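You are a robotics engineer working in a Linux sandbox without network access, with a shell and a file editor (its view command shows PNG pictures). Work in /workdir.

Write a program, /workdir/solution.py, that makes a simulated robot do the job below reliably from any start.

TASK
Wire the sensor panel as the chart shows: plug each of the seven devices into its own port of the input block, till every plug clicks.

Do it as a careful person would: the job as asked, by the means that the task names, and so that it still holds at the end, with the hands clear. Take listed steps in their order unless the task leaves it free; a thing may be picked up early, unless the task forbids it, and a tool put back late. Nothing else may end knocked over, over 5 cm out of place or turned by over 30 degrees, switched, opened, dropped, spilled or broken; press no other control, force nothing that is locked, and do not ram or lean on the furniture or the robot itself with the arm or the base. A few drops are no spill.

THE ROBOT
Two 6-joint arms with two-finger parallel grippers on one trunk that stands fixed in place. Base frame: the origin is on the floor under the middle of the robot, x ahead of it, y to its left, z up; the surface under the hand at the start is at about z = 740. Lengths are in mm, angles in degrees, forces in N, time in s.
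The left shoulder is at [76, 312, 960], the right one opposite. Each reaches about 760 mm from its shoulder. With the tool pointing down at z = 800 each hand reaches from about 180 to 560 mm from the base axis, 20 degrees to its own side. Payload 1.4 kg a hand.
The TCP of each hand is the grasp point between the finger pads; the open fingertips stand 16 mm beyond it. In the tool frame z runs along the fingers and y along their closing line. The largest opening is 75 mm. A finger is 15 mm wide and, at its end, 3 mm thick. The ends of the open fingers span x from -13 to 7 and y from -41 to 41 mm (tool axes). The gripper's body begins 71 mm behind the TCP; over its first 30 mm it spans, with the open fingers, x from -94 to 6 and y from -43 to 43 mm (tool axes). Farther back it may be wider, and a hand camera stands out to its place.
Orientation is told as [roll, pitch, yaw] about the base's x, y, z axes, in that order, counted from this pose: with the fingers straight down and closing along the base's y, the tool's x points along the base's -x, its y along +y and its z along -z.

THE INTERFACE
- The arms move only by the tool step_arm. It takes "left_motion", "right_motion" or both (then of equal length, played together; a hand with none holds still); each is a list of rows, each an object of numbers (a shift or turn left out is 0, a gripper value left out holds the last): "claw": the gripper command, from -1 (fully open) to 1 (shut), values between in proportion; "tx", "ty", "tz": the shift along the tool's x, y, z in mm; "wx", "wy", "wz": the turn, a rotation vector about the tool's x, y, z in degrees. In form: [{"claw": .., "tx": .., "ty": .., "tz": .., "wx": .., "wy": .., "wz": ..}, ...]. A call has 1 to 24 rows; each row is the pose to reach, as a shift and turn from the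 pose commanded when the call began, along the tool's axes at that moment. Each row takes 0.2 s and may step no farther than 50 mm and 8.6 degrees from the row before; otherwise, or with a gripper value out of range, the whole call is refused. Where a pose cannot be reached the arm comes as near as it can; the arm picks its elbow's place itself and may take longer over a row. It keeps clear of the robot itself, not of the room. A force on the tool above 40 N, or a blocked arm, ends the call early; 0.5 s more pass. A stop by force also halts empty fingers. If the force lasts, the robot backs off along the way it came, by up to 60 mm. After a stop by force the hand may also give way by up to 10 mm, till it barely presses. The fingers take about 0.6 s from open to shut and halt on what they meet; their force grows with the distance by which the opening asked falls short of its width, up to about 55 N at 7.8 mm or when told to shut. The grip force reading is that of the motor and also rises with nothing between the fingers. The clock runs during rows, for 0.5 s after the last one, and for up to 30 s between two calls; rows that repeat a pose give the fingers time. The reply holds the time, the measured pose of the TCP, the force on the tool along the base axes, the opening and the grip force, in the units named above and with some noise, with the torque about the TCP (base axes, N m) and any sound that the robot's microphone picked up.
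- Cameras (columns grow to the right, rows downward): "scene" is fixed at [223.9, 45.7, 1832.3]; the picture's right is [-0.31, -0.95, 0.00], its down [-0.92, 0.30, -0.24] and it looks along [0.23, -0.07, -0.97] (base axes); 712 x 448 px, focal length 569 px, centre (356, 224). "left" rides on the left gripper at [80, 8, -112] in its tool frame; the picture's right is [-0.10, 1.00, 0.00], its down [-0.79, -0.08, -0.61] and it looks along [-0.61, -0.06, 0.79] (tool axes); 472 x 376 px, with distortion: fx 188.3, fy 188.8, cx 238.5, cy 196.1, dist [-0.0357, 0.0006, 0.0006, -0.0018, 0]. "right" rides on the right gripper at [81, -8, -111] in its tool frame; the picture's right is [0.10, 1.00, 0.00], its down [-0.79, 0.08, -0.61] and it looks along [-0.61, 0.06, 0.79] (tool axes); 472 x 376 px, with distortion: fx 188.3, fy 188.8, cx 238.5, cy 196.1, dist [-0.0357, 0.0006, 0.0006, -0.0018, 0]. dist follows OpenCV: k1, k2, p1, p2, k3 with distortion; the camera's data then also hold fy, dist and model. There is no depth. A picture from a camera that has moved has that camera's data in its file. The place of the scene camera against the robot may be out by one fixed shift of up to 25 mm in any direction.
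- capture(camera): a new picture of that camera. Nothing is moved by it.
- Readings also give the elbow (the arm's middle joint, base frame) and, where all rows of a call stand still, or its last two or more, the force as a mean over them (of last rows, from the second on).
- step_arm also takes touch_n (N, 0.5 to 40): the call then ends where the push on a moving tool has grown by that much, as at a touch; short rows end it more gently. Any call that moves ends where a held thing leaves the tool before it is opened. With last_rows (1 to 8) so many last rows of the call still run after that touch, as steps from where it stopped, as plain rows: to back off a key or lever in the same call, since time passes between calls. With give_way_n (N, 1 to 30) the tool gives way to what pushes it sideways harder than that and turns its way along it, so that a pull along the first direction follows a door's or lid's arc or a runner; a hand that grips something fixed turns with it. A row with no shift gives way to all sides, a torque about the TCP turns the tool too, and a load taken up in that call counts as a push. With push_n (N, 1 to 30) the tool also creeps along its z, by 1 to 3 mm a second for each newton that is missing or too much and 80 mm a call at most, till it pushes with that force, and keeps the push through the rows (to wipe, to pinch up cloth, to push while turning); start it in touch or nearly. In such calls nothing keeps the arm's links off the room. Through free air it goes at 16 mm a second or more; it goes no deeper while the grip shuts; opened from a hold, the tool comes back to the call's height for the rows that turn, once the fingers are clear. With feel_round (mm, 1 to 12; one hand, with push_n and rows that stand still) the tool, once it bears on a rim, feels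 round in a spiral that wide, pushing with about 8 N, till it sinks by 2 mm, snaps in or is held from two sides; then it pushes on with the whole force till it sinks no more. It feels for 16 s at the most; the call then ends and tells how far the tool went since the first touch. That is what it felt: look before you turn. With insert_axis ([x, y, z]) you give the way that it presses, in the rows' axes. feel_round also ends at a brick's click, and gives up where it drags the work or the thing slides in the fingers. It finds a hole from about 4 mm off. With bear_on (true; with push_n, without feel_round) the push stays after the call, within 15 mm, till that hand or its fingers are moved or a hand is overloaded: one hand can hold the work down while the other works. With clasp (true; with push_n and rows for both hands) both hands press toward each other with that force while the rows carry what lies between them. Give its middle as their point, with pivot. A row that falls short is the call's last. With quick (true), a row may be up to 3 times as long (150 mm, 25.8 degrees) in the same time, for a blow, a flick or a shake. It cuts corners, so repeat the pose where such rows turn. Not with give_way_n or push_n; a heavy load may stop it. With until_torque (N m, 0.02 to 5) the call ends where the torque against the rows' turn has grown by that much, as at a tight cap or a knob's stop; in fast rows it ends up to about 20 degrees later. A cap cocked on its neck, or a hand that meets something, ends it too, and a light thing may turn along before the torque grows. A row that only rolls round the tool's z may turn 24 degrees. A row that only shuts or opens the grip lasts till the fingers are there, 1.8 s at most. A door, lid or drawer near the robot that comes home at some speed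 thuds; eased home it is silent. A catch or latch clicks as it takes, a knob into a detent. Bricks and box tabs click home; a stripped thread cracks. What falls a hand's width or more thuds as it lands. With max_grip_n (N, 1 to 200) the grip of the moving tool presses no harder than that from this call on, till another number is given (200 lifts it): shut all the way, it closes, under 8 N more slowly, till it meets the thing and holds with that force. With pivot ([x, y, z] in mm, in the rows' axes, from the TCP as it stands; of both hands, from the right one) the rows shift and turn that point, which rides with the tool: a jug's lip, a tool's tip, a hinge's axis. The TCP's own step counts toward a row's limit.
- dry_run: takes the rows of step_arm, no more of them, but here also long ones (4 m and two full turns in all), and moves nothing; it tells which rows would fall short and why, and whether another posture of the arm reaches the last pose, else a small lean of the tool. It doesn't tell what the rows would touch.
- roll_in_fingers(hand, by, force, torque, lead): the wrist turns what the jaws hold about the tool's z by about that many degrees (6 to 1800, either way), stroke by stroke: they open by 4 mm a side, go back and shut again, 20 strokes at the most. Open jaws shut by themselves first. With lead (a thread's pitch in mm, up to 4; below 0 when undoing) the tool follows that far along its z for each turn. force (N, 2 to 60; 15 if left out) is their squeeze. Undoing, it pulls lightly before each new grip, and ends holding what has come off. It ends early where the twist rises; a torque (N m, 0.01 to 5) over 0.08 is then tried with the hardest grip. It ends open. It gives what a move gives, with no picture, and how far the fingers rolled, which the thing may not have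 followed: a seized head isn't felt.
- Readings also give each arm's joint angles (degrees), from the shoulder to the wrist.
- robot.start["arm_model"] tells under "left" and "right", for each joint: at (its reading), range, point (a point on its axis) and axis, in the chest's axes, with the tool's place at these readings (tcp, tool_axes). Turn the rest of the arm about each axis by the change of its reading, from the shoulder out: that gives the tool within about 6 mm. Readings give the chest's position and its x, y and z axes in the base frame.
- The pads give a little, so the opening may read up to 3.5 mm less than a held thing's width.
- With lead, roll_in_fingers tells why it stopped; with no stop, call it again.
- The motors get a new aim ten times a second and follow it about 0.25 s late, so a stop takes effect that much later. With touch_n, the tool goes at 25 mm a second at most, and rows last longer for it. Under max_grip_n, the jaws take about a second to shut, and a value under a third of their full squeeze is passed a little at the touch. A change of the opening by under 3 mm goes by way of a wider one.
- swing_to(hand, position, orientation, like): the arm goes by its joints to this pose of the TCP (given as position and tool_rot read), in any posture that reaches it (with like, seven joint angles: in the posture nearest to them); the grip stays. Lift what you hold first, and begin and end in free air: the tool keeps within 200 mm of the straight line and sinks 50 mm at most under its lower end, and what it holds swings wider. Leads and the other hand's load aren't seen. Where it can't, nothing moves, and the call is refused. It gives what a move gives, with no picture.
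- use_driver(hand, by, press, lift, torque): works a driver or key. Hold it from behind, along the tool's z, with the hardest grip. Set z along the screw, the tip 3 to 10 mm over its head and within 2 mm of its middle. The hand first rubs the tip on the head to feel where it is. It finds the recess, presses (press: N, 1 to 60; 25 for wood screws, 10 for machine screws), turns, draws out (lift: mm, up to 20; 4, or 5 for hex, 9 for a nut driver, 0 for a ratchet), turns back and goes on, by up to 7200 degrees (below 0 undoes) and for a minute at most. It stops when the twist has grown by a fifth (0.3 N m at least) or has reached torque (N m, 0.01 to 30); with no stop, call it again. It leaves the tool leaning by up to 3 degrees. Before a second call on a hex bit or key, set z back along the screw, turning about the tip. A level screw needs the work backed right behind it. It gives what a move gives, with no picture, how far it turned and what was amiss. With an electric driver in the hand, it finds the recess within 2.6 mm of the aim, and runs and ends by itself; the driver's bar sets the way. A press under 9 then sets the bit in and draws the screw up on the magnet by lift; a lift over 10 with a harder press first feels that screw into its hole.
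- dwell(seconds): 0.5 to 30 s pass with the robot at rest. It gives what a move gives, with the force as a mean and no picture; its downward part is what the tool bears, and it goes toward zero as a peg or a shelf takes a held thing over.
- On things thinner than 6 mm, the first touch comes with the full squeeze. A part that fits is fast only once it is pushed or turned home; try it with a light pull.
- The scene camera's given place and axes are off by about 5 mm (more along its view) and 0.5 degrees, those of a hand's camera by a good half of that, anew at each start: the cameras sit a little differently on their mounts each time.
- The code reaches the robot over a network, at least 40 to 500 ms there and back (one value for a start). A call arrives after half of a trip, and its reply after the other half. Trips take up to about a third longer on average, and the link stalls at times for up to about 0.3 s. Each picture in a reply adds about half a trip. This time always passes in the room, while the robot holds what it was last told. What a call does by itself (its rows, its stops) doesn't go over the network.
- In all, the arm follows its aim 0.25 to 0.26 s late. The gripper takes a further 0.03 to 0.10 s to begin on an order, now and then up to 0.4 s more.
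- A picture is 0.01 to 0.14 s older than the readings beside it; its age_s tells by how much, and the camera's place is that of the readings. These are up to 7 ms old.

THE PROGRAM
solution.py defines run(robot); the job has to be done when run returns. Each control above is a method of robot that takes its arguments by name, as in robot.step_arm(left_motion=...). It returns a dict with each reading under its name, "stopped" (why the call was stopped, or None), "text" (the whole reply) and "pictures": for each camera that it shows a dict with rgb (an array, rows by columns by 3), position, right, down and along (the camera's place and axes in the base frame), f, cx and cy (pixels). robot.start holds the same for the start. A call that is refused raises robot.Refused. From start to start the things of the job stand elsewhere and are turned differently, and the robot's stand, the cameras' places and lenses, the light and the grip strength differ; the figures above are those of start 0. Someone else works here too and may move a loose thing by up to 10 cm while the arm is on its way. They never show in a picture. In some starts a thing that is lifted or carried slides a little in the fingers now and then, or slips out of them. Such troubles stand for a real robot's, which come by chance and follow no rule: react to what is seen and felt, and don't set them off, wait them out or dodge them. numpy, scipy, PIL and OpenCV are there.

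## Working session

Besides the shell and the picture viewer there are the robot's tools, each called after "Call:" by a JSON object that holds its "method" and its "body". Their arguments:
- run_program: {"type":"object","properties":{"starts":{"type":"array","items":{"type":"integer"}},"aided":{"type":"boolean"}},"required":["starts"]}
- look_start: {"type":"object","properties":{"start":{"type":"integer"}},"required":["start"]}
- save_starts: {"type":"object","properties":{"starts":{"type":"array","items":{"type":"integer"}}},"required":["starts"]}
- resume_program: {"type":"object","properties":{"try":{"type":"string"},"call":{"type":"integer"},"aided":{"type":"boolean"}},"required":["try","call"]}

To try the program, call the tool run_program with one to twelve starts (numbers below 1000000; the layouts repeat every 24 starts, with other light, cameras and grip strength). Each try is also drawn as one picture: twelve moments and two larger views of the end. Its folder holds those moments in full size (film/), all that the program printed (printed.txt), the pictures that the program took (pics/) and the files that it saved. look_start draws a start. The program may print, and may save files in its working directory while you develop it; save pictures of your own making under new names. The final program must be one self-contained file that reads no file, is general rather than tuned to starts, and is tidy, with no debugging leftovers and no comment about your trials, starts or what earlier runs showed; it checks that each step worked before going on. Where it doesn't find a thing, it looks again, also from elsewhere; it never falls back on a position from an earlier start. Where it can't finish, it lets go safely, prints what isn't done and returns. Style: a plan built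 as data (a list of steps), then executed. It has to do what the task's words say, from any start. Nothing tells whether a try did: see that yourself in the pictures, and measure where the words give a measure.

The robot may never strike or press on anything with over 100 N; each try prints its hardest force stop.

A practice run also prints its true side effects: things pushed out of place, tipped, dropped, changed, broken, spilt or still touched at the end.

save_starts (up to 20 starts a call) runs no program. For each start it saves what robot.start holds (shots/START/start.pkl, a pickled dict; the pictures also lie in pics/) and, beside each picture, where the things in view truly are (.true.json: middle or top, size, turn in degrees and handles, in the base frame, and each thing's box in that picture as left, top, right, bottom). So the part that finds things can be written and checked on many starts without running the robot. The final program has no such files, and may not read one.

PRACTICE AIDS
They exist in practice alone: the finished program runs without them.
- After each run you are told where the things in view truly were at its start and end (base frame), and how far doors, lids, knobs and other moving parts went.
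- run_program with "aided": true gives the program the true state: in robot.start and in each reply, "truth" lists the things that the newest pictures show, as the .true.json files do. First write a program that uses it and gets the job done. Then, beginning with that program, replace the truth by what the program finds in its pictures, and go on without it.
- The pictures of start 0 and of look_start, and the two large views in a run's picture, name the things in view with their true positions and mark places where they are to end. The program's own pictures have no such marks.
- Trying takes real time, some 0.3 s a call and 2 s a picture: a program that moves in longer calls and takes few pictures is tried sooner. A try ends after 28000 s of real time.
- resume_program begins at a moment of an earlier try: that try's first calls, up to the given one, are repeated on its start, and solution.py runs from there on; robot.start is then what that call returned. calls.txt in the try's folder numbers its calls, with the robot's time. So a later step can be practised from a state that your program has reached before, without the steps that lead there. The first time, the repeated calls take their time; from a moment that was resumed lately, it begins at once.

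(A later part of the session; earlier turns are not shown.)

View /workdir/tmp/z0.png

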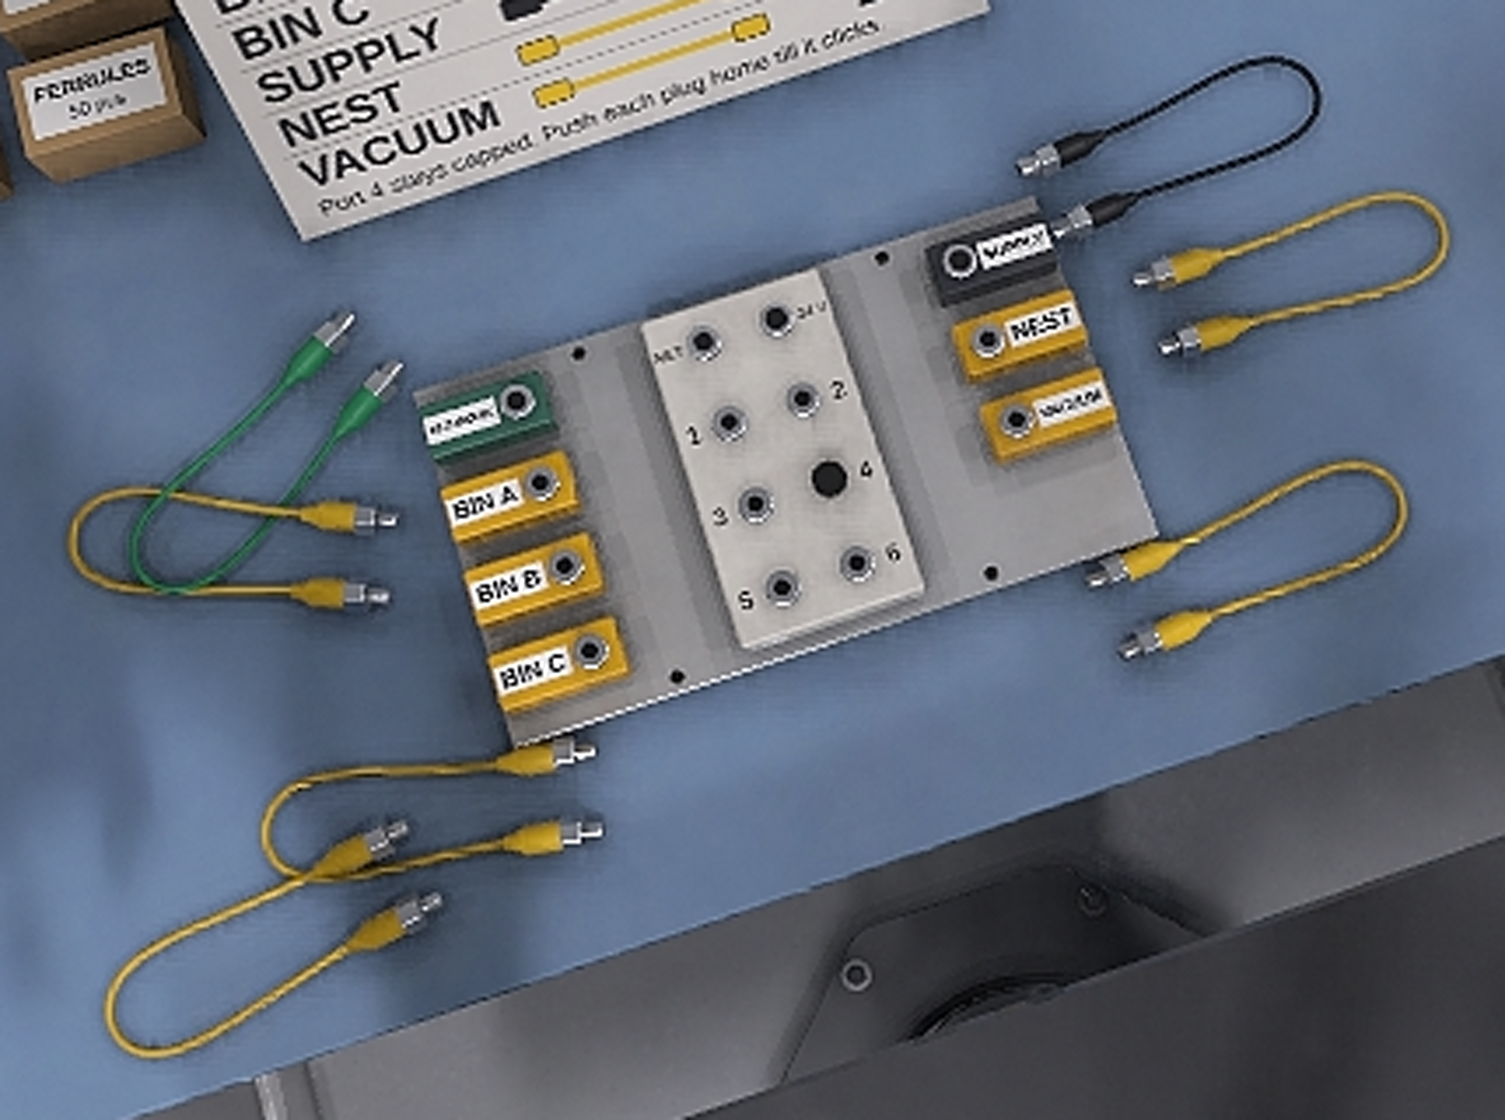

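View /workdir/tmp/m0.png

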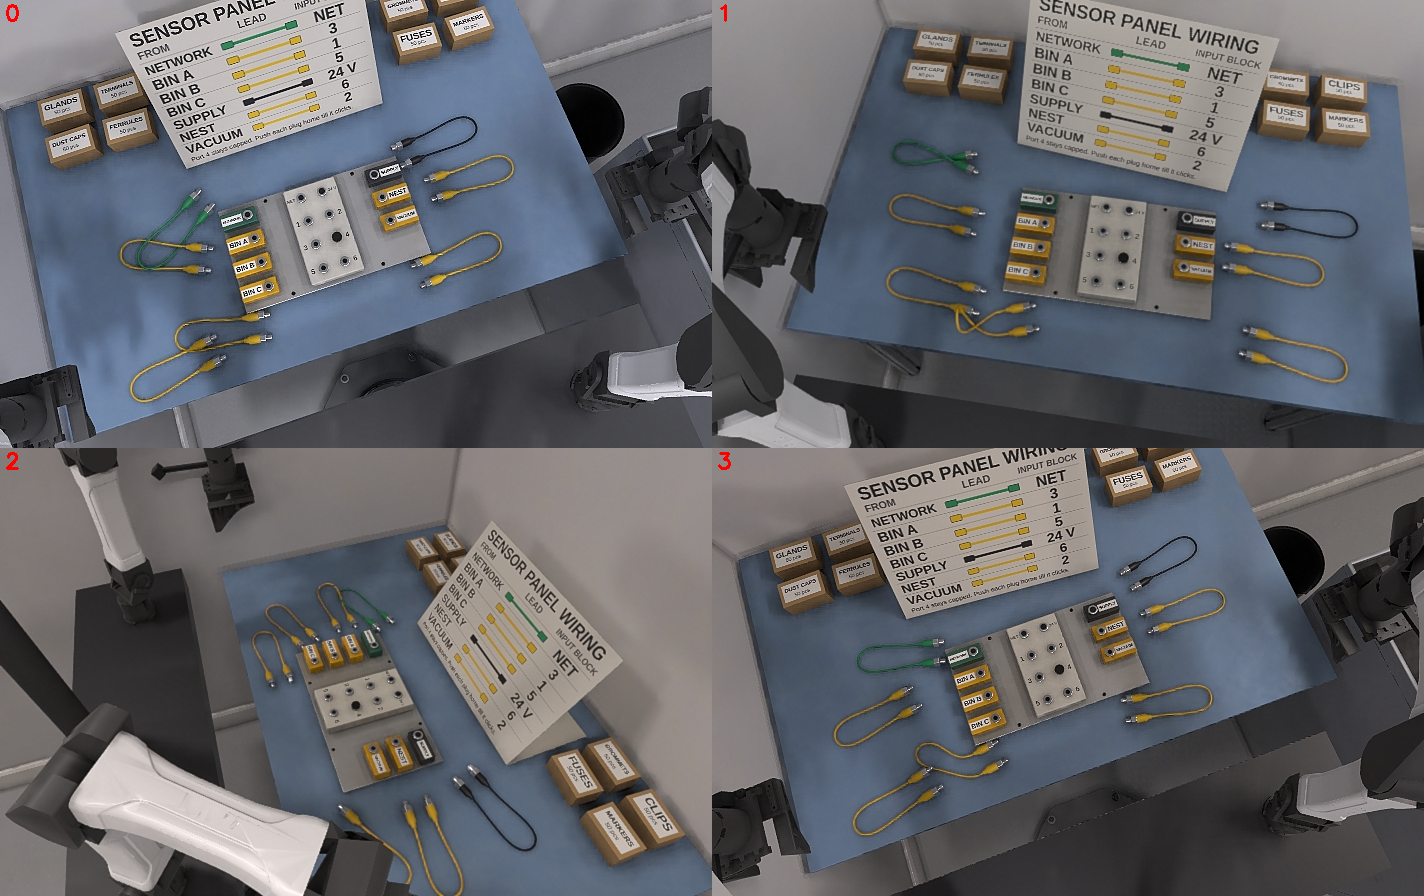

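View /workdir/tmp/m1.png

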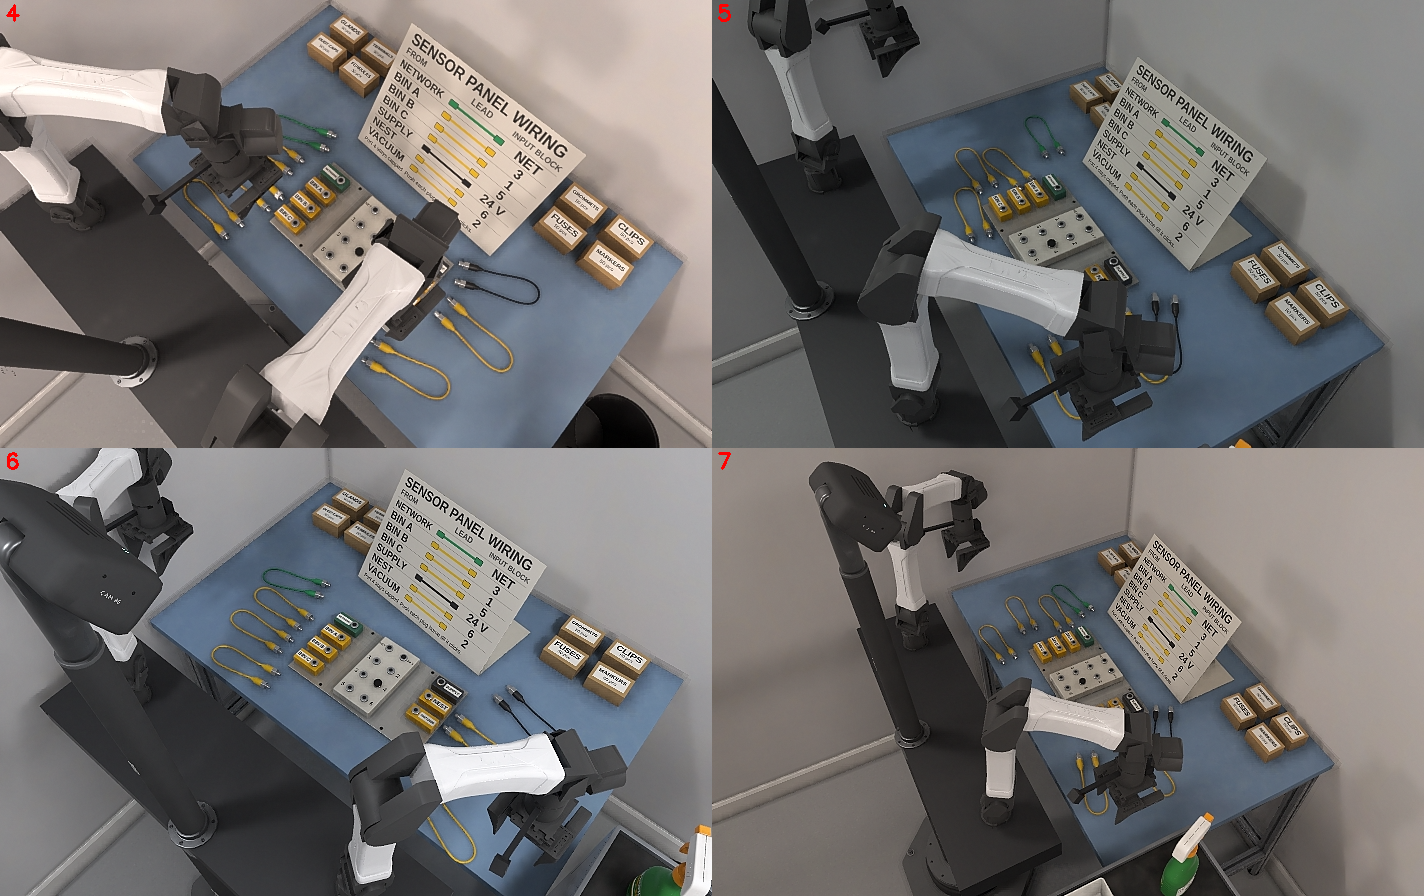

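View /workdir/tmp/m2.png

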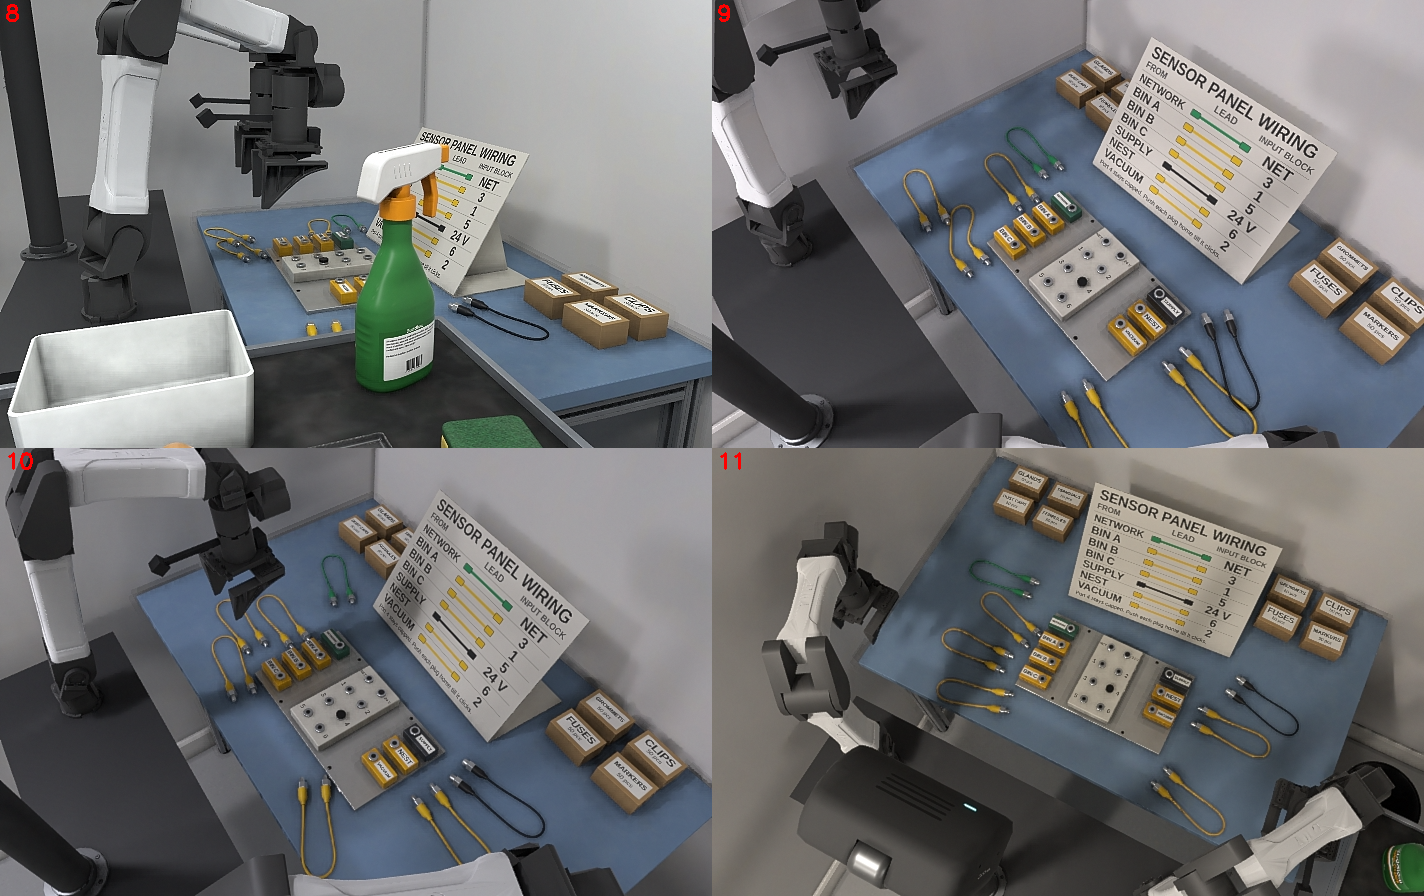

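View /workdir/tmp/m3.png

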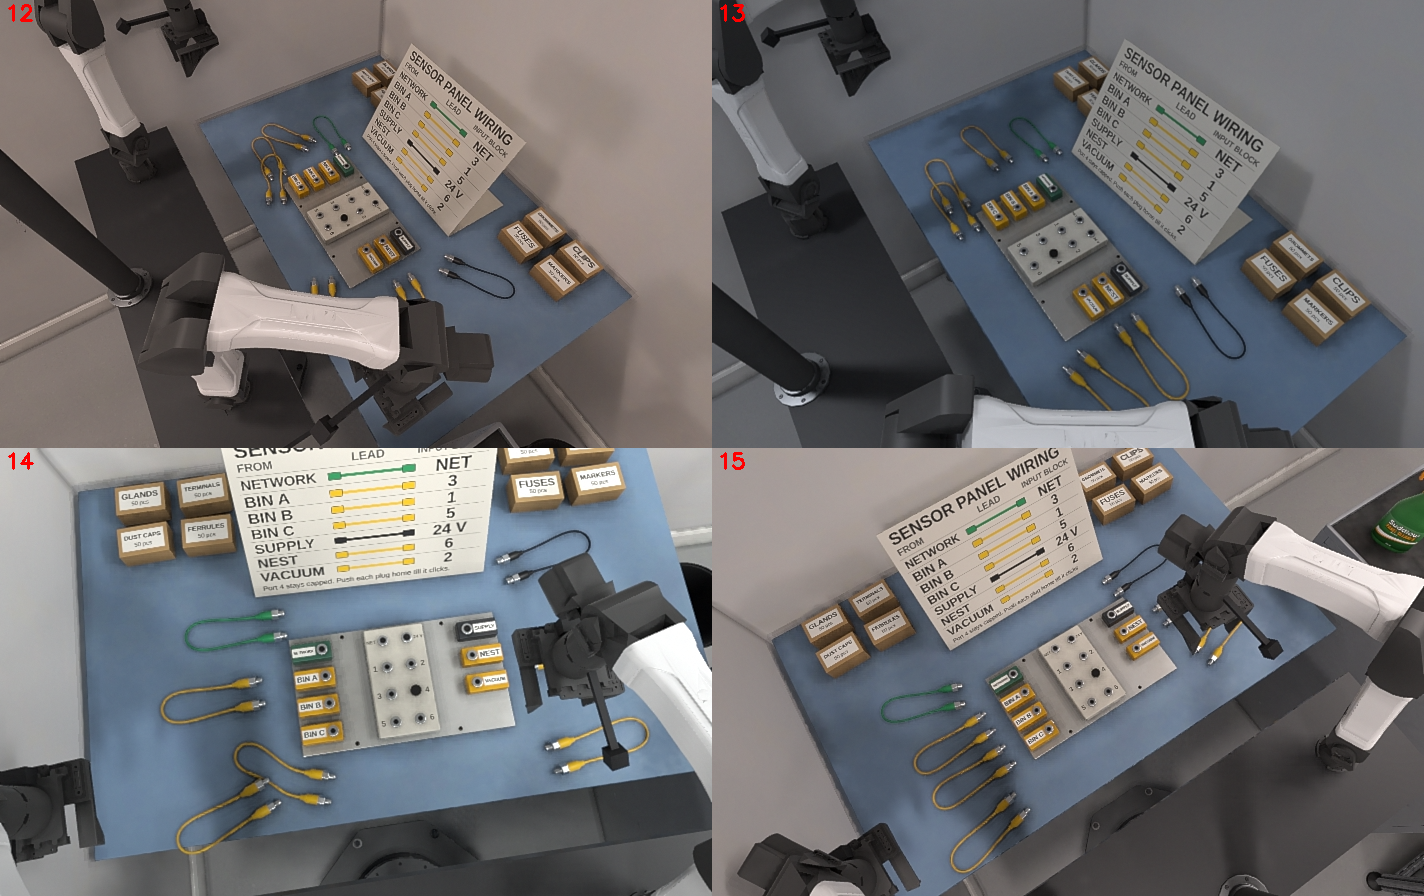

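View /workdir/tmp/m4.png

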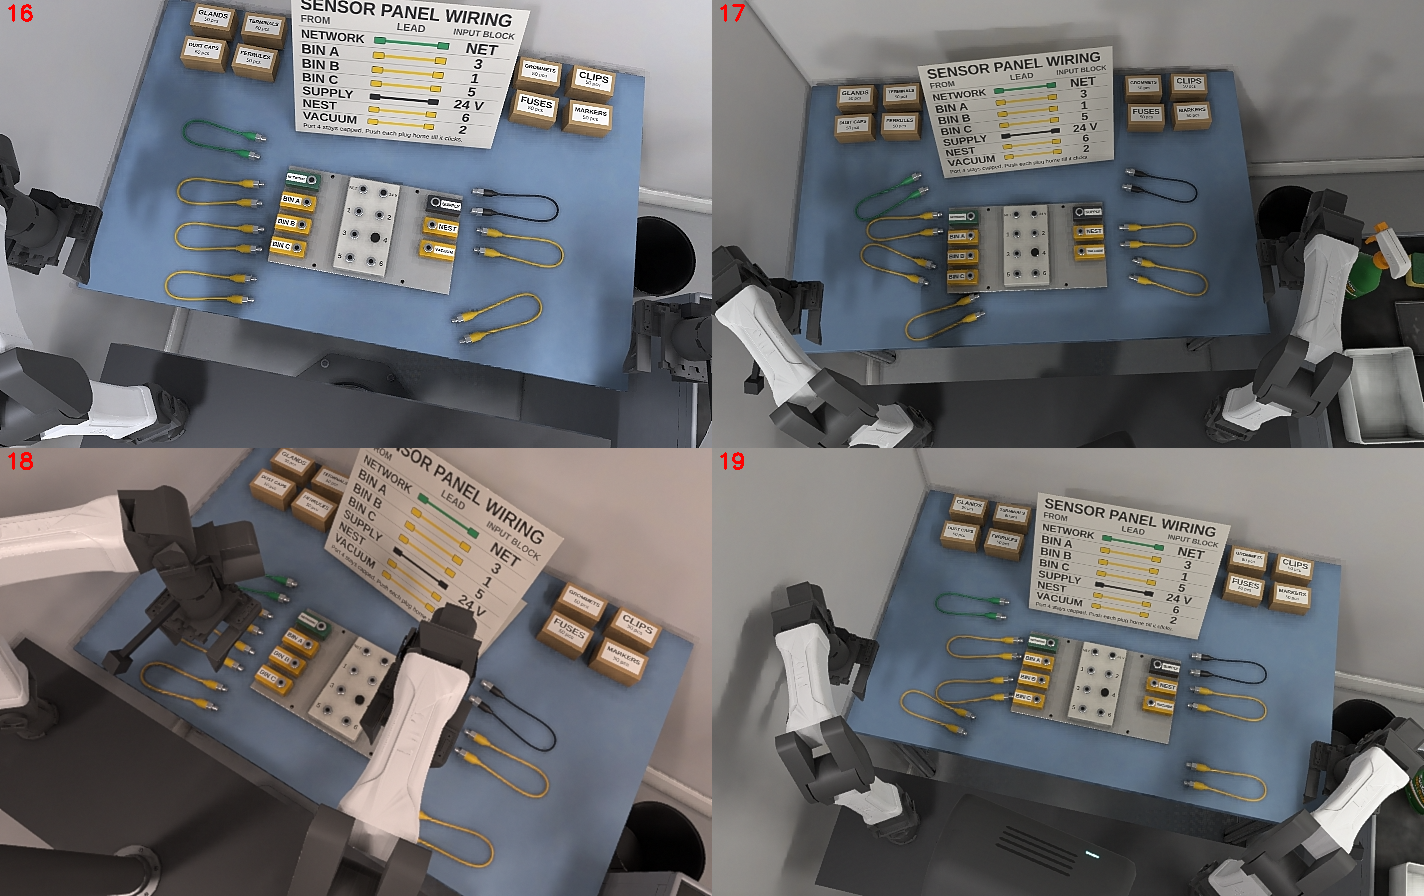

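View /workdir/tmp/m5.png

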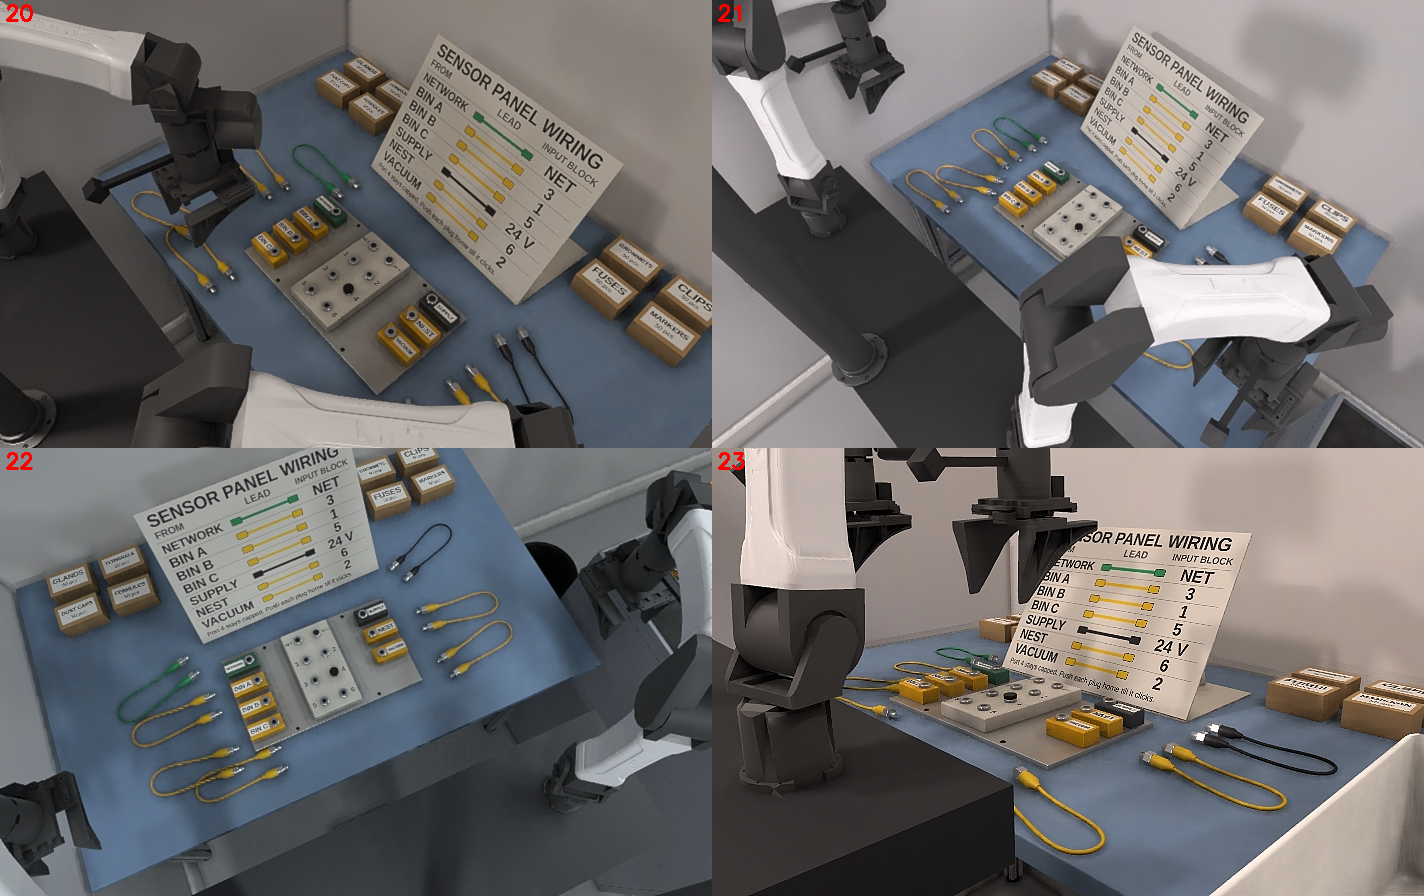

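```bash
cd /workdir; python3 -c "
import json,pickle,collections
names=collections.Counter()
for s in range(24):
    th={}
    for c in ['scene','left','right']:
        for t in json.load(open(f'shots/{s}/pics/000_{c}.true.json'))['things']:
            th[(t['name'],tuple(t['centre']))]=t
    d=pickle.load(open(f'shots/{s}/start.pkl','rb'))
    print(s,'L',d['left_position'],d['left_tool_rot'],'R',d['right_position'],d['right_tool_rot'],'cam',d['pictures']['scene']['position'],d['pictures']['scene']['f'], d['chest position'])
    print('   hand',d['pictures']['left']['f'],d['pictures']['left']['cx'],d['pictures']['left']['cy'],d['pictures']['left']['rgb'].shape,d['pictures']['left']['dist'],d['pictures']['right']['f'])
    print('   ',[(k[0][0]+k[0].split()[-1][0],)+tuple(int(x) for x in k[1])+(t.get('yaw'),) for k,t in th.items() if 'lead' not in k[0]])
    for k in th: names[k[0]]+=1
print(names)
"
```

```text
0 L [250.8, 476.6, 966.7] [0.1, 0.3, 0.9] R [274.4, -448.3, 966.2] [0.0, 0.9, -0.9] cam [ 223.9   45.7 1832.3] 568.7 [-0.1, -0.1, 959.9]
   hand 188.3 238.5 196.1 (376, 472, 3) [-0.0357  0.0006  0.0006 -0.0018  0.    ] 188.3
    [('gp', 620, 264, 748, 32.0), ('gp', 583, 245, 748, 35.0), ('yp', 521, 271, 748, -25.0), ('yp', 481, 288, 748, -20.0), ('yp', 360, 204, 748, -9.0), ('yp', 319, 212, 748, -9.0), ('yp', 344, 311, 748, 9.0), ('yp', 302, 304, 748, 12.0), ('bp', 599, -173, 748, 9.0), ('bp', 557, -178, 748, 9.0)]
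1 L [270.2, 449.9, 965.9] [-0.3, 1.2, 0.8] R [255.1, -474.9, 1023.4] [0.0, 0.1, -0.8] cam [  69.2   -8.3 1774. ] 594.4 [0.0, 0.1, 959.9]
   hand 188.3 238.5 196.1 (376, 472, 3) [-0.0357  0.0006  0.0006 -0.0018  0.    ] 188.3
    [('gp', 630, 297, 748, -158.0), ('gp', 605, 287, 748, 160.0), ('yp', 514, 257, 748, -1.0), ('yp', 473, 264, 748, -6.0), ('yp', 343, 131, 748, 20.0), ('yp', 303, 119, 748, 20.0), ('yp', 367, 223, 748, -5.0), ('yp', 325, 228, 748, -5.0), ('bp', 608, -309, 748, 4.0), ('bp', 566, -310, 748, 4.0)]
2 L [271.7, 446.0, 967.1] [-0.1, 1.4, 0.8] R [248.9, -475.7, 966.6] [0.1, 0.7, -0.8] cam [ 275.2 -601.  1620. ] 483.5 [0.0, 0.0, 960.0]
   hand 188.3 238.5 196.1 (376, 472, 3) [-0.0357  0.0006  0.0006 -0.0018  0.    ] 188.3
    [('gp', 618, 213, 748, 23.0), ('gp', 577, 200, 748, 21.0), ('yp', 531, 229, 748, 7.0), ('yp', 489, 228, 748, 5.0), ('yp', 339, 119, 748, 6.0), ('yp', 297, 116, 748, 6.0), ('yp', 425, 217, 748, 23.0), ('yp', 385, 202, 748, 23.0), ('bp', 631, -253, 748, 20.0), ('bp', 591, -266, 748, 20.0)]
3 L [264.1, 459.1, 1003.8] [-0.4, 0.7, 0.6] R [262.3, -467.1, 1015.0] [-0.3, 0.5, -0.9] cam [ 183.9   40.5 1811.2] 540.2 [-0.1, -0.0, 959.8]
   hand 188.3 238.5 196.1 (376, 472, 3) [-0.0357  0.0006  0.0006 -0.0018  0.    ] 188.3
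    [('gp', 603, 190, 748, -12.0), ('gp', 562, 201, 748, -12.0), ('yp', 522, 278, 748, 11.0), ('yp', 481, 271, 748, 11.0), ('yp', 359, 151, 748, 9.0), ('yp', 318, 145, 748, 10.0), ('yp', 353, 286, 748, 14.0), ('yp', 312, 277, 748, 14.0), ('bp', 617, -256, 748, 15.0), ('bp', 576, -265, 748, 15.0)]
4 L [266.8, 62.7, 970.5] [0.2, -0.8, -0.7] R [293.7, -263.2, 968.5] [0.7, -0.2, 0.5] cam [ 206.2 -345.1 1699.1] 445.5 [-0.1, -0.1, 960.1]
   hand 188.3 238.5 196.1 (376, 472, 3) [-0.0357  0.0006  0.0006 -0.0018  0.    ] 188.3
    [('gp', 575, 139, 748, 23.0), ('gp', 535, 124, 748, 23.0), ('yp', 477, 147, 748, 6.0), ('yp', 435, 144, 748, 6.0), ('yp', 380, 111, 748, 1.0), ('yp', 338, 112, 748, 1.0), ('yp', 271, 128, 748, 0.0), ('yp', 229, 129, 748, 0.0), ('bp', 550, -329, 748, 30.0), ('bp', 513, -348, 748, 30.0)]
5 L [269.2, 456.3, 1008.7] [0.1, 0.5, 0.7] R [259.2, -470.6, 966.9] [-0.1, 0.1, -0.8] cam [  52.3 -818.5 1835. ] 615.4 [0.1, 0.2, 960.1]
   hand 188.3 238.5 196.1 (376, 472, 3) [-0.0357  0.0006  0.0006 -0.0018  0.    ] 188.3
    [('gp', 631, 265, 748, -4.0), ('gp', 590, 269, 748, -4.0), ('yp', 514, 204, 748, 13.0), ('yp', 473, 197, 748, 13.0), ('yp', 428, 233, 748, 2.0), ('yp', 386, 233, 748, 2.0), ('yp', 352, 95, 748, -6.0), ('yp', 310, 101, 748, -6.0), ('bp', 610, -290, 748, -31.0), ('bp', 576, -265, 748, -29.0)]
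6 L [264.9, 455.5, 992.3] [0.0, 0.6, 0.8] R [259.4, -465.7, 967.2] [0.3, 0.4, -0.8] cam [-151.1 -470.3 1952.8] 615.4 [0.1, 0.0, 959.9]
   hand 188.3 238.5 196.1 (376, 472, 3) [-0.0357  0.0006  0.0006 -0.0018  0.    ] 188.3
    [('gp', 614, 283, 748, 20.0), ('gp', 574, 270, 748, 20.0), ('yp', 511, 240, 748, 1.0), ('yp', 469, 241, 748, 1.0), ('yp', 428, 233, 748, 5.0), ('yp', 386, 231, 748, 5.0), ('yp', 335, 190, 748, 11.0), ('yp', 294, 184, 748, 11.0), ('bp', 645, -285, 748, -12.0), ('bp', 604, -275, 748, -12.0)]
7 L [249.8, 475.5, 965.6] [0.0, 0.8, 0.8] R [271.2, -446.6, 965.3] [-0.4, 0.9, -0.8] cam [ -78.  -961.4 2178.8] 615.4 [0.0, 0.0, 960.1]
   hand 188.3 238.5 196.1 (376, 472, 3) [-0.0357  0.0006  0.0006 -0.0018  0.    ] 188.3
    [('gp', 627, 304, 748, 17.0), ('gp', 587, 293, 748, 13.0), ('yp', 539, 267, 748, 3.0), ('yp', 497, 268, 748, 1.0), ('yp', 433, 311, 748, 0.0), ('yp', 391, 313, 748, 0.0), ('yp', 323, 230, 748, 7.0), ('yp', 281, 226, 748, 7.0), ('bp', 628, -185, 748, -31.0), ('bp', 592, -163, 748, -31.0)]
8 L [311.0, 115.1, 969.6] [-0.9, 0.2, -0.9] R [297.1, -150.7, 968.5] [0.7, 0.3, 0.5] cam [  123.2 -1116.   1204.7] 615.4 [-0.2, 0.0, 959.9]
   hand 188.3 238.5 196.1 (376, 472, 3) [-0.0357  0.0006  0.0006 -0.0018  0.    ] 188.3
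    [('gp', 638, 300, 748, -1.0), ('gp', 596, 303, 748, -1.0), ('yp', 541, 274, 748, -13.0), ('yp', 500, 284, 748, -13.0), ('yp', 353, 185, 748, 18.0), ('yp', 313, 173, 748, 18.0), ('yp', 348, 304, 748, 24.0), ('yp', 309, 289, 748, 21.0), ('bp', 668, -221, 748, 27.0), ('bp', 630, -238, 748, 27.0)]
9 L [266.5, 451.3, 992.2] [0.1, 1.1, 0.9] R [256.0, -470.7, 1012.9] [-0.6, 0.2, -0.8] cam [ 111.7 -438.6 1682.6] 551.5 [-0.0, 0.0, 960.1]
   hand 188.3 238.5 196.1 (376, 472, 3) [-0.0357  0.0006  0.0006 -0.0018  0.    ] 188.3
    [('gp', 611, 251, 748, -1.0), ('gp', 570, 254, 748, -1.0), ('yp', 516, 211, 748, -5.0), ('yp', 474, 216, 748, -5.0), ('yp', 343, 148, 748, 5.0), ('yp', 301, 146, 748, 5.0), ('yp', 339, 283, 748, -9.0), ('yp', 298, 291, 748, -9.0), ('bp', 618, -261, 748, -28.0), ('bp', 582, -240, 748, -25.0)]
10 L [351.0, 275.0, 968.3] [0.2, -0.2, -0.2] R [290.3, -416.5, 964.7] [-0.4, 1.3, -0.8] cam [ 142.5 -432.5 1690.2] 562.4 [0.0, -0.1, 960.0]
   hand 188.3 238.5 196.1 (376, 472, 3) [-0.0357  0.0006  0.0006 -0.0018  0.    ] 188.3
    [('gp', 663, 344, 748, -21.0), ('gp', 625, 361, 748, -21.0), ('yp', 512, 306, 748, 0.0), ('yp', 470, 308, 748, 0.0), ('yp', 428, 346, 748, 0.0), ('yp', 386, 347, 748, 0.0), ('yp', 349, 248, 748, -9.0), ('yp', 308, 256, 748, -9.0), ('bp', 599, -160, 748, 16.0), ('bp', 558, -170, 748, 16.0)]
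11 L [265.3, 455.2, 965.9] [0.1, 1.4, 0.7] R [257.6, -468.7, 966.6] [0.1, 0.4, -0.8] cam [  16.1 -174.6 2111.3] 615.4 [-0.0, -0.0, 959.9]
   hand 188.3 238.5 196.1 (376, 472, 3) [-0.0357  0.0006  0.0006 -0.0018  0.    ] 188.3
    [('gp', 630, 271, 748, 5.0), ('gp', 588, 269, 748, 5.0), ('yp', 515, 198, 748, -17.0), ('yp', 475, 212, 748, -17.0), ('yp', 428, 233, 748, 2.0), ('yp', 386, 233, 748, 2.0), ('yp', 339, 184, 748, 16.0), ('yp', 298, 174, 748, 16.0), ('bp', 616, -312, 748, -10.0), ('bp', 575, -303, 748, -10.0)]
12 L [266.5, 461.0, 1000.1] [-0.2, 0.2, 0.8] R [258.6, -463.6, 966.6] [0.0, 1.3, -0.7] cam [ 183.3 -522.6 1638.9] 400.0 [-0.1, -0.1, 960.0]
   hand 188.3 238.5 196.1 (376, 472, 3) [-0.0357  0.0006  0.0006 -0.0018  0.    ] 188.3
    [('gp', 599, 208, 748, -1.0), ('gp', 557, 210, 748, -1.0), ('yp', 515, 288, 748, 32.0), ('yp', 479, 267, 748, 32.0), ('yp', 352, 129, 748, -19.0), ('yp', 317, 148, 748, -25.0), ('yp', 394, 221, 748, -2.0), ('yp', 352, 224, 748, -2.0), ('bp', 632, -271, 748, 36.0), ('bp', 597, -294, 748, 36.0)]
13 L [252.7, 475.4, 1013.3] [0.0, 0.3, 0.6] R [271.5, -448.7, 966.4] [0.2, 1.2, -0.6] cam [ 162.5 -447.7 1681.4] 501.1 [0.1, 0.1, 960.0]
   hand 188.3 238.5 196.1 (376, 472, 3) [-0.0357  0.0006  0.0006 -0.0018  0.    ] 188.3
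    [('gp', 632, 289, 748, 5.0), ('gp', 590, 287, 748, 5.0), ('yp', 517, 332, 748, 8.0), ('yp', 475, 328, 748, 8.0), ('yp', 354, 197, 748, 1.0), ('yp', 312, 199, 748, 1.0), ('yp', 369, 272, 748, -1.0), ('yp', 327, 276, 748, -7.0), ('bp', 666, -210, 748, -3.0), ('bp', 624, -206, 748, -3.0)]
14 L [272.9, 454.8, 1010.6] [0.6, 0.5, 0.7] R [367.7, -202.3, 969.0] [0.8, 0.1, 0.5] cam [ 242.2   89.9 1809. ] 615.4 [-0.1, 0.0, 959.9]
   hand 188.3 238.5 196.1 (376, 472, 3) [-0.0357  0.0006  0.0006 -0.0018  0.    ] 188.3
    [('gp', 631, 198, 748, 1.0), ('gp', 589, 199, 748, 1.0), ('yp', 513, 251, 748, 4.0), ('yp', 471, 250, 748, 4.0), ('yp', 336, 146, 748, -15.0), ('yp', 296, 158, 748, -15.0), ('yp', 331, 257, 748, 23.0), ('yp', 291, 242, 748, 23.0), ('bp', 679, -253, 748, 16.0), ('bp', 638, -263, 748, 16.0)]
15 L [270.6, 455.9, 966.3] [0.0, 0.3, 0.9] R [343.8, -197.1, 969.1] [-0.6, -0.3, 0.5] cam [ 212.3  177.6 1762.7] 485.3 [-0.0, 0.0, 960.1]
   hand 188.3 238.5 196.1 (376, 472, 3) [-0.0357  0.0006  0.0006 -0.0018  0.    ] 188.3
    [('gp', 603, 243, 748, -18.0), ('gp', 564, 257, 748, -18.0), ('yp', 512, 233, 748, 2.0), ('yp', 470, 233, 748, 2.0), ('yp', 428, 233, 748, 2.0), ('yp', 386, 233, 748, 2.0), ('yp', 328, 265, 748, 13.0), ('yp', 287, 257, 748, 13.0), ('bp', 638, -207, 748, 8.0), ('bp', 596, -211, 748, 8.0)]
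16 L [251.5, 476.3, 1018.9] [0.0, 0.4, 0.8] R [272.5, -446.6, 967.7] [0.4, 1.0, -0.8] cam [ 200.9    2.9 1819.4] 534.8 [0.2, -0.0, 959.9]
   hand 188.3 238.5 196.1 (376, 472, 3) [-0.0357  0.0006  0.0006 -0.0018  0.    ] 188.3
    [('gp', 629, 307, 748, -3.0), ('gp', 587, 311, 748, -3.0), ('yp', 524, 288, 748, 9.0), ('yp', 483, 283, 748, 9.0), ('yp', 429, 267, 748, 9.0), ('yp', 388, 262, 748, 9.0), ('yp', 327, 259, 748, 9.0), ('yp', 285, 254, 748, 9.0), ('bp', 595, -193, 748, 7.0), ('bp', 553, -197, 748, 7.0)]
17 L [233.7, 494.1, 1011.9] [0.6, 0.6, 0.7] R [282.2, -427.4, 990.7] [-0.4, 1.4, -0.8] cam [  51.8   14.3 2148. ] 615.4 [0.0, 0.0, 960.0]
   hand 188.3 238.5 196.1 (376, 472, 3) [-0.0357  0.0006  0.0006 -0.0018  0.    ] 188.3
    [('gp', 659, 363, 748, 27.0), ('gp', 621, 345, 748, 27.0), ('yp', 562, 312, 748, 5.0), ('yp', 520, 310, 748, 5.0), ('yp', 443, 323, 748, -20.0), ('yp', 404, 338, 748, -20.0), ('yp', 353, 221, 748, 21.0), ('yp', 313, 208, 748, 20.0), ('bp', 652, -187, 748, -13.0), ('bp', 611, -177, 748, -13.0)]
18 L [265.9, 65.6, 1011.7] [-0.1, -0.7, -0.8] R [302.8, -253.0, 968.7] [0.6, -0.1, 0.3] cam [ 144.9 -282.1 1688.4] 504.1 [0.1, 0.1, 960.0]
   hand 188.3 238.5 196.1 (376, 472, 3) [-0.0357  0.0006  0.0006 -0.0018  0.    ] 188.3
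    [('gp', 560, 147, 748, 13.0), ('gp', 519, 139, 748, 13.0), ('yp', 470, 146, 748, 8.0), ('yp', 428, 141, 748, 8.0), ('yp', 384, 130, 748, 3.0), ('yp', 342, 129, 748, 3.0), ('yp', 286, 128, 748, 12.0), ('yp', 245, 121, 748, 12.0), ('bp', 567, -346, 748, -6.0), ('bp', 526, -340, 748, -6.0)]
19 L [268.5, 451.8, 989.2] [0.5, 0.7, 0.6] R [255.1, -473.9, 965.5] [-0.4, 0.6, -0.7] cam [ -44.3  -47.9 2108.4] 615.4 [-0.2, -0.1, 960.0]
   hand 188.3 238.5 196.1 (376, 472, 3) [-0.0357  0.0006  0.0006 -0.0018  0.    ] 188.3
    [('gp', 642, 267, 748, 6.0), ('gp', 600, 265, 748, 6.0), ('yp', 545, 209, 748, 11.0), ('yp', 504, 203, 748, 11.0), ('yp', 440, 208, 748, 18.0), ('yp', 400, 196, 748, 18.0), ('yp', 342, 269, 748, -9.0), ('yp', 301, 278, 748, -10.0), ('bp', 600, -247, 748, 6.0), ('bp', 558, -250, 748, 6.0)]
20 L [266.4, 61.8, 970.3] [0.0, -0.7, -0.8] R [237.0, -490.3, 966.5] [0.0, 0.2, -0.8] cam [ 115.9 -503.1 1636.2] 586.4 [-0.2, -0.0, 959.9]
   hand 188.3 238.5 196.1 (376, 472, 3) [-0.0357  0.0006  0.0006 -0.0018  0.    ] 188.3
    [('gp', 635, 127, 748, 1.0), ('gp', 593, 128, 748, 1.0), ('yp', 527, 213, 748, -4.0), ('yp', 485, 217, 748, -4.0), ('yp', 320, 103, 748, 3.0), ('yp', 278, 103, 748, 3.0), ('yp', 351, 239, 748, 20.0), ('yp', 311, 226, 748, 18.0), ('bp', 622, -344, 748, -19.0), ('bp', 583, -328, 748, -19.0)]
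21 L [268.1, 459.2, 966.5] [0.2, 0.5, 0.9] R [261.6, -469.3, 966.2] [-0.2, -0.1, -0.7] cam [   2.2 -436.5 1603.3] 452.5 [0.0, 0.2, 960.2]
   hand 188.3 238.5 196.1 (376, 472, 3) [-0.0357  0.0006  0.0006 -0.0018  0.    ] 188.3
    [('gp', 616, 260, 748, 4.0), ('gp', 574, 258, 748, 4.0), ('yp', 525, 259, 748, -4.0), ('yp', 483, 264, 748, -4.0), ('yp', 431, 236, 748, 24.0), ('yp', 392, 220, 748, 24.0), ('yp', 327, 260, 748, 5.0), ('yp', 286, 258, 748, 5.0), ('bp', 624, -296, 748, -2.0), ('bp', 582, -293, 748, -2.0)]
22 L [270.5, 446.4, 990.4] [0.2, 1.0, 0.9] R [251.7, -477.2, 1008.2] [-0.3, 0.5, -0.8] cam [ 107.6   79.8 1783.6] 522.6 [-0.1, -0.1, 960.0]
   hand 188.3 238.5 196.1 (376, 472, 3) [-0.0357  0.0006  0.0006 -0.0018  0.    ] 188.3
    [('gp', 609, 255, 748, 17.0), ('gp', 569, 244, 748, 17.0), ('yp', 516, 231, 748, 2.0), ('yp', 474, 231, 748, 2.0), ('yp', 358, 147, 748, 1.0), ('yp', 316, 148, 748, 1.0), ('yp', 393, 223, 748, -5.0), ('yp', 351, 227, 749, -9.0), ('bp', 644, -274, 748, 26.0), ('bp', 606, -291, 748, 26.0)]
23 L [267.1, 63.8, 969.2] [0.1, -0.6, -0.8] R [319.5, -231.3, 968.3] [0.3, 0.1, 0.5] cam [ -90.9 -749.1 1067.6] 615.4 [0.0, -0.0, 960.1]
   hand 188.3 238.5 196.1 (376, 472, 3) [-0.0357  0.0006  0.0006 -0.0018  0.    ] 188.3
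    [('gp', 643, 203, 748, -2.0), ('gp', 602, 206, 748, -2.0), ('yp', 548, 161, 748, 11.0), ('yp', 506, 154, 748, 11.0), ('yp', 445, 165, 748, 29.0), ('yp', 408, 146, 748, 29.0), ('yp', 330, 61, 748, 9.0), ('yp', 289, 56, 748, 9.0), ('bp', 617, -341, 748, 7.0), ('bp', 575, -345, 748, 7.0)]
Counter({'yellow plug': 144, 'yellow lead': 96, 'green plug': 48, 'black plug': 48, 'green lead': 24, 'black lead': 24})
```

Call:
{"method": "look_start", "body": {"start": 23}}

```text
t: 0.0
left_position: [267.1, 63.8, 969.2]
left_tool_rot: [0.1, -0.6, -0.8]
left_ft_force: [0.2, 0.0, 0.1]
left_torque: [-0.02, 0.0, 0.02]
left_finger_gap: 74.9
left_grasp_force: 0.2
left_joint angles: [43.5, 15.7, 0.0, 89.1, 74.9, 90.4, 42.7]
left_elbow: [123.8, 239.9, 1212.2]
right_position: [319.5, -231.3, 968.3]
right_tool_rot: [0.3, 0.1, 0.5]
right_ft_force: [-0.2, -0.1, 0.6]
right_torque: [0.01, -0.02, -0.03]
right_finger_gap: 75.0
right_grasp_force: 0.1
right_joint angles: [12.6, 8.6, 0.0, 98.0, 73.5, 89.6, 12.1]
right_elbow: [117.1, -289.2, 1220.7]
chest position: [0.0, -0.0, 960.1]
chest axes: [[1.0, 0.0, 0.0], [0.0, 1.0, 0.0], [0.0, 0.0, 1.0]]
pictures: runs/003_start23/pics/000_scene.png, runs/003_start23/pics/000_right.png, runs/003_start23/pics/000_left.png
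```

```bash
cd /workdir; cat > tmp/z.py <<'E'
import pickle, numpy as np, cv2, sys
d=pickle.load(open(f'shots/23/start.pkl','rb'))
im=d['pictures']['scene']['rgb'][:,:,::-1]
cv2.imwrite('tmp/z1.png',cv2.resize(im[170:420,130:630],None,fx=3,fy=3,interpolation=cv2.INTER_CUBIC))
ims=[]
for s in [23,8]:
    d=pickle.load(open(f'shots/{s}/start.pkl','rb'))
    ims.append(np.hstack([d['pictures'][c]['rgb'][:,:,::-1] for c in ['left','right']]))
cv2.imwrite('tmp/z2.png',cv2.resize(np.vstack(ims),None,fx=1.6,fy=1.6,interpolation=cv2.INTER_CUBIC))
E
python3 tmp/z.py
```

```text
(no output)
```

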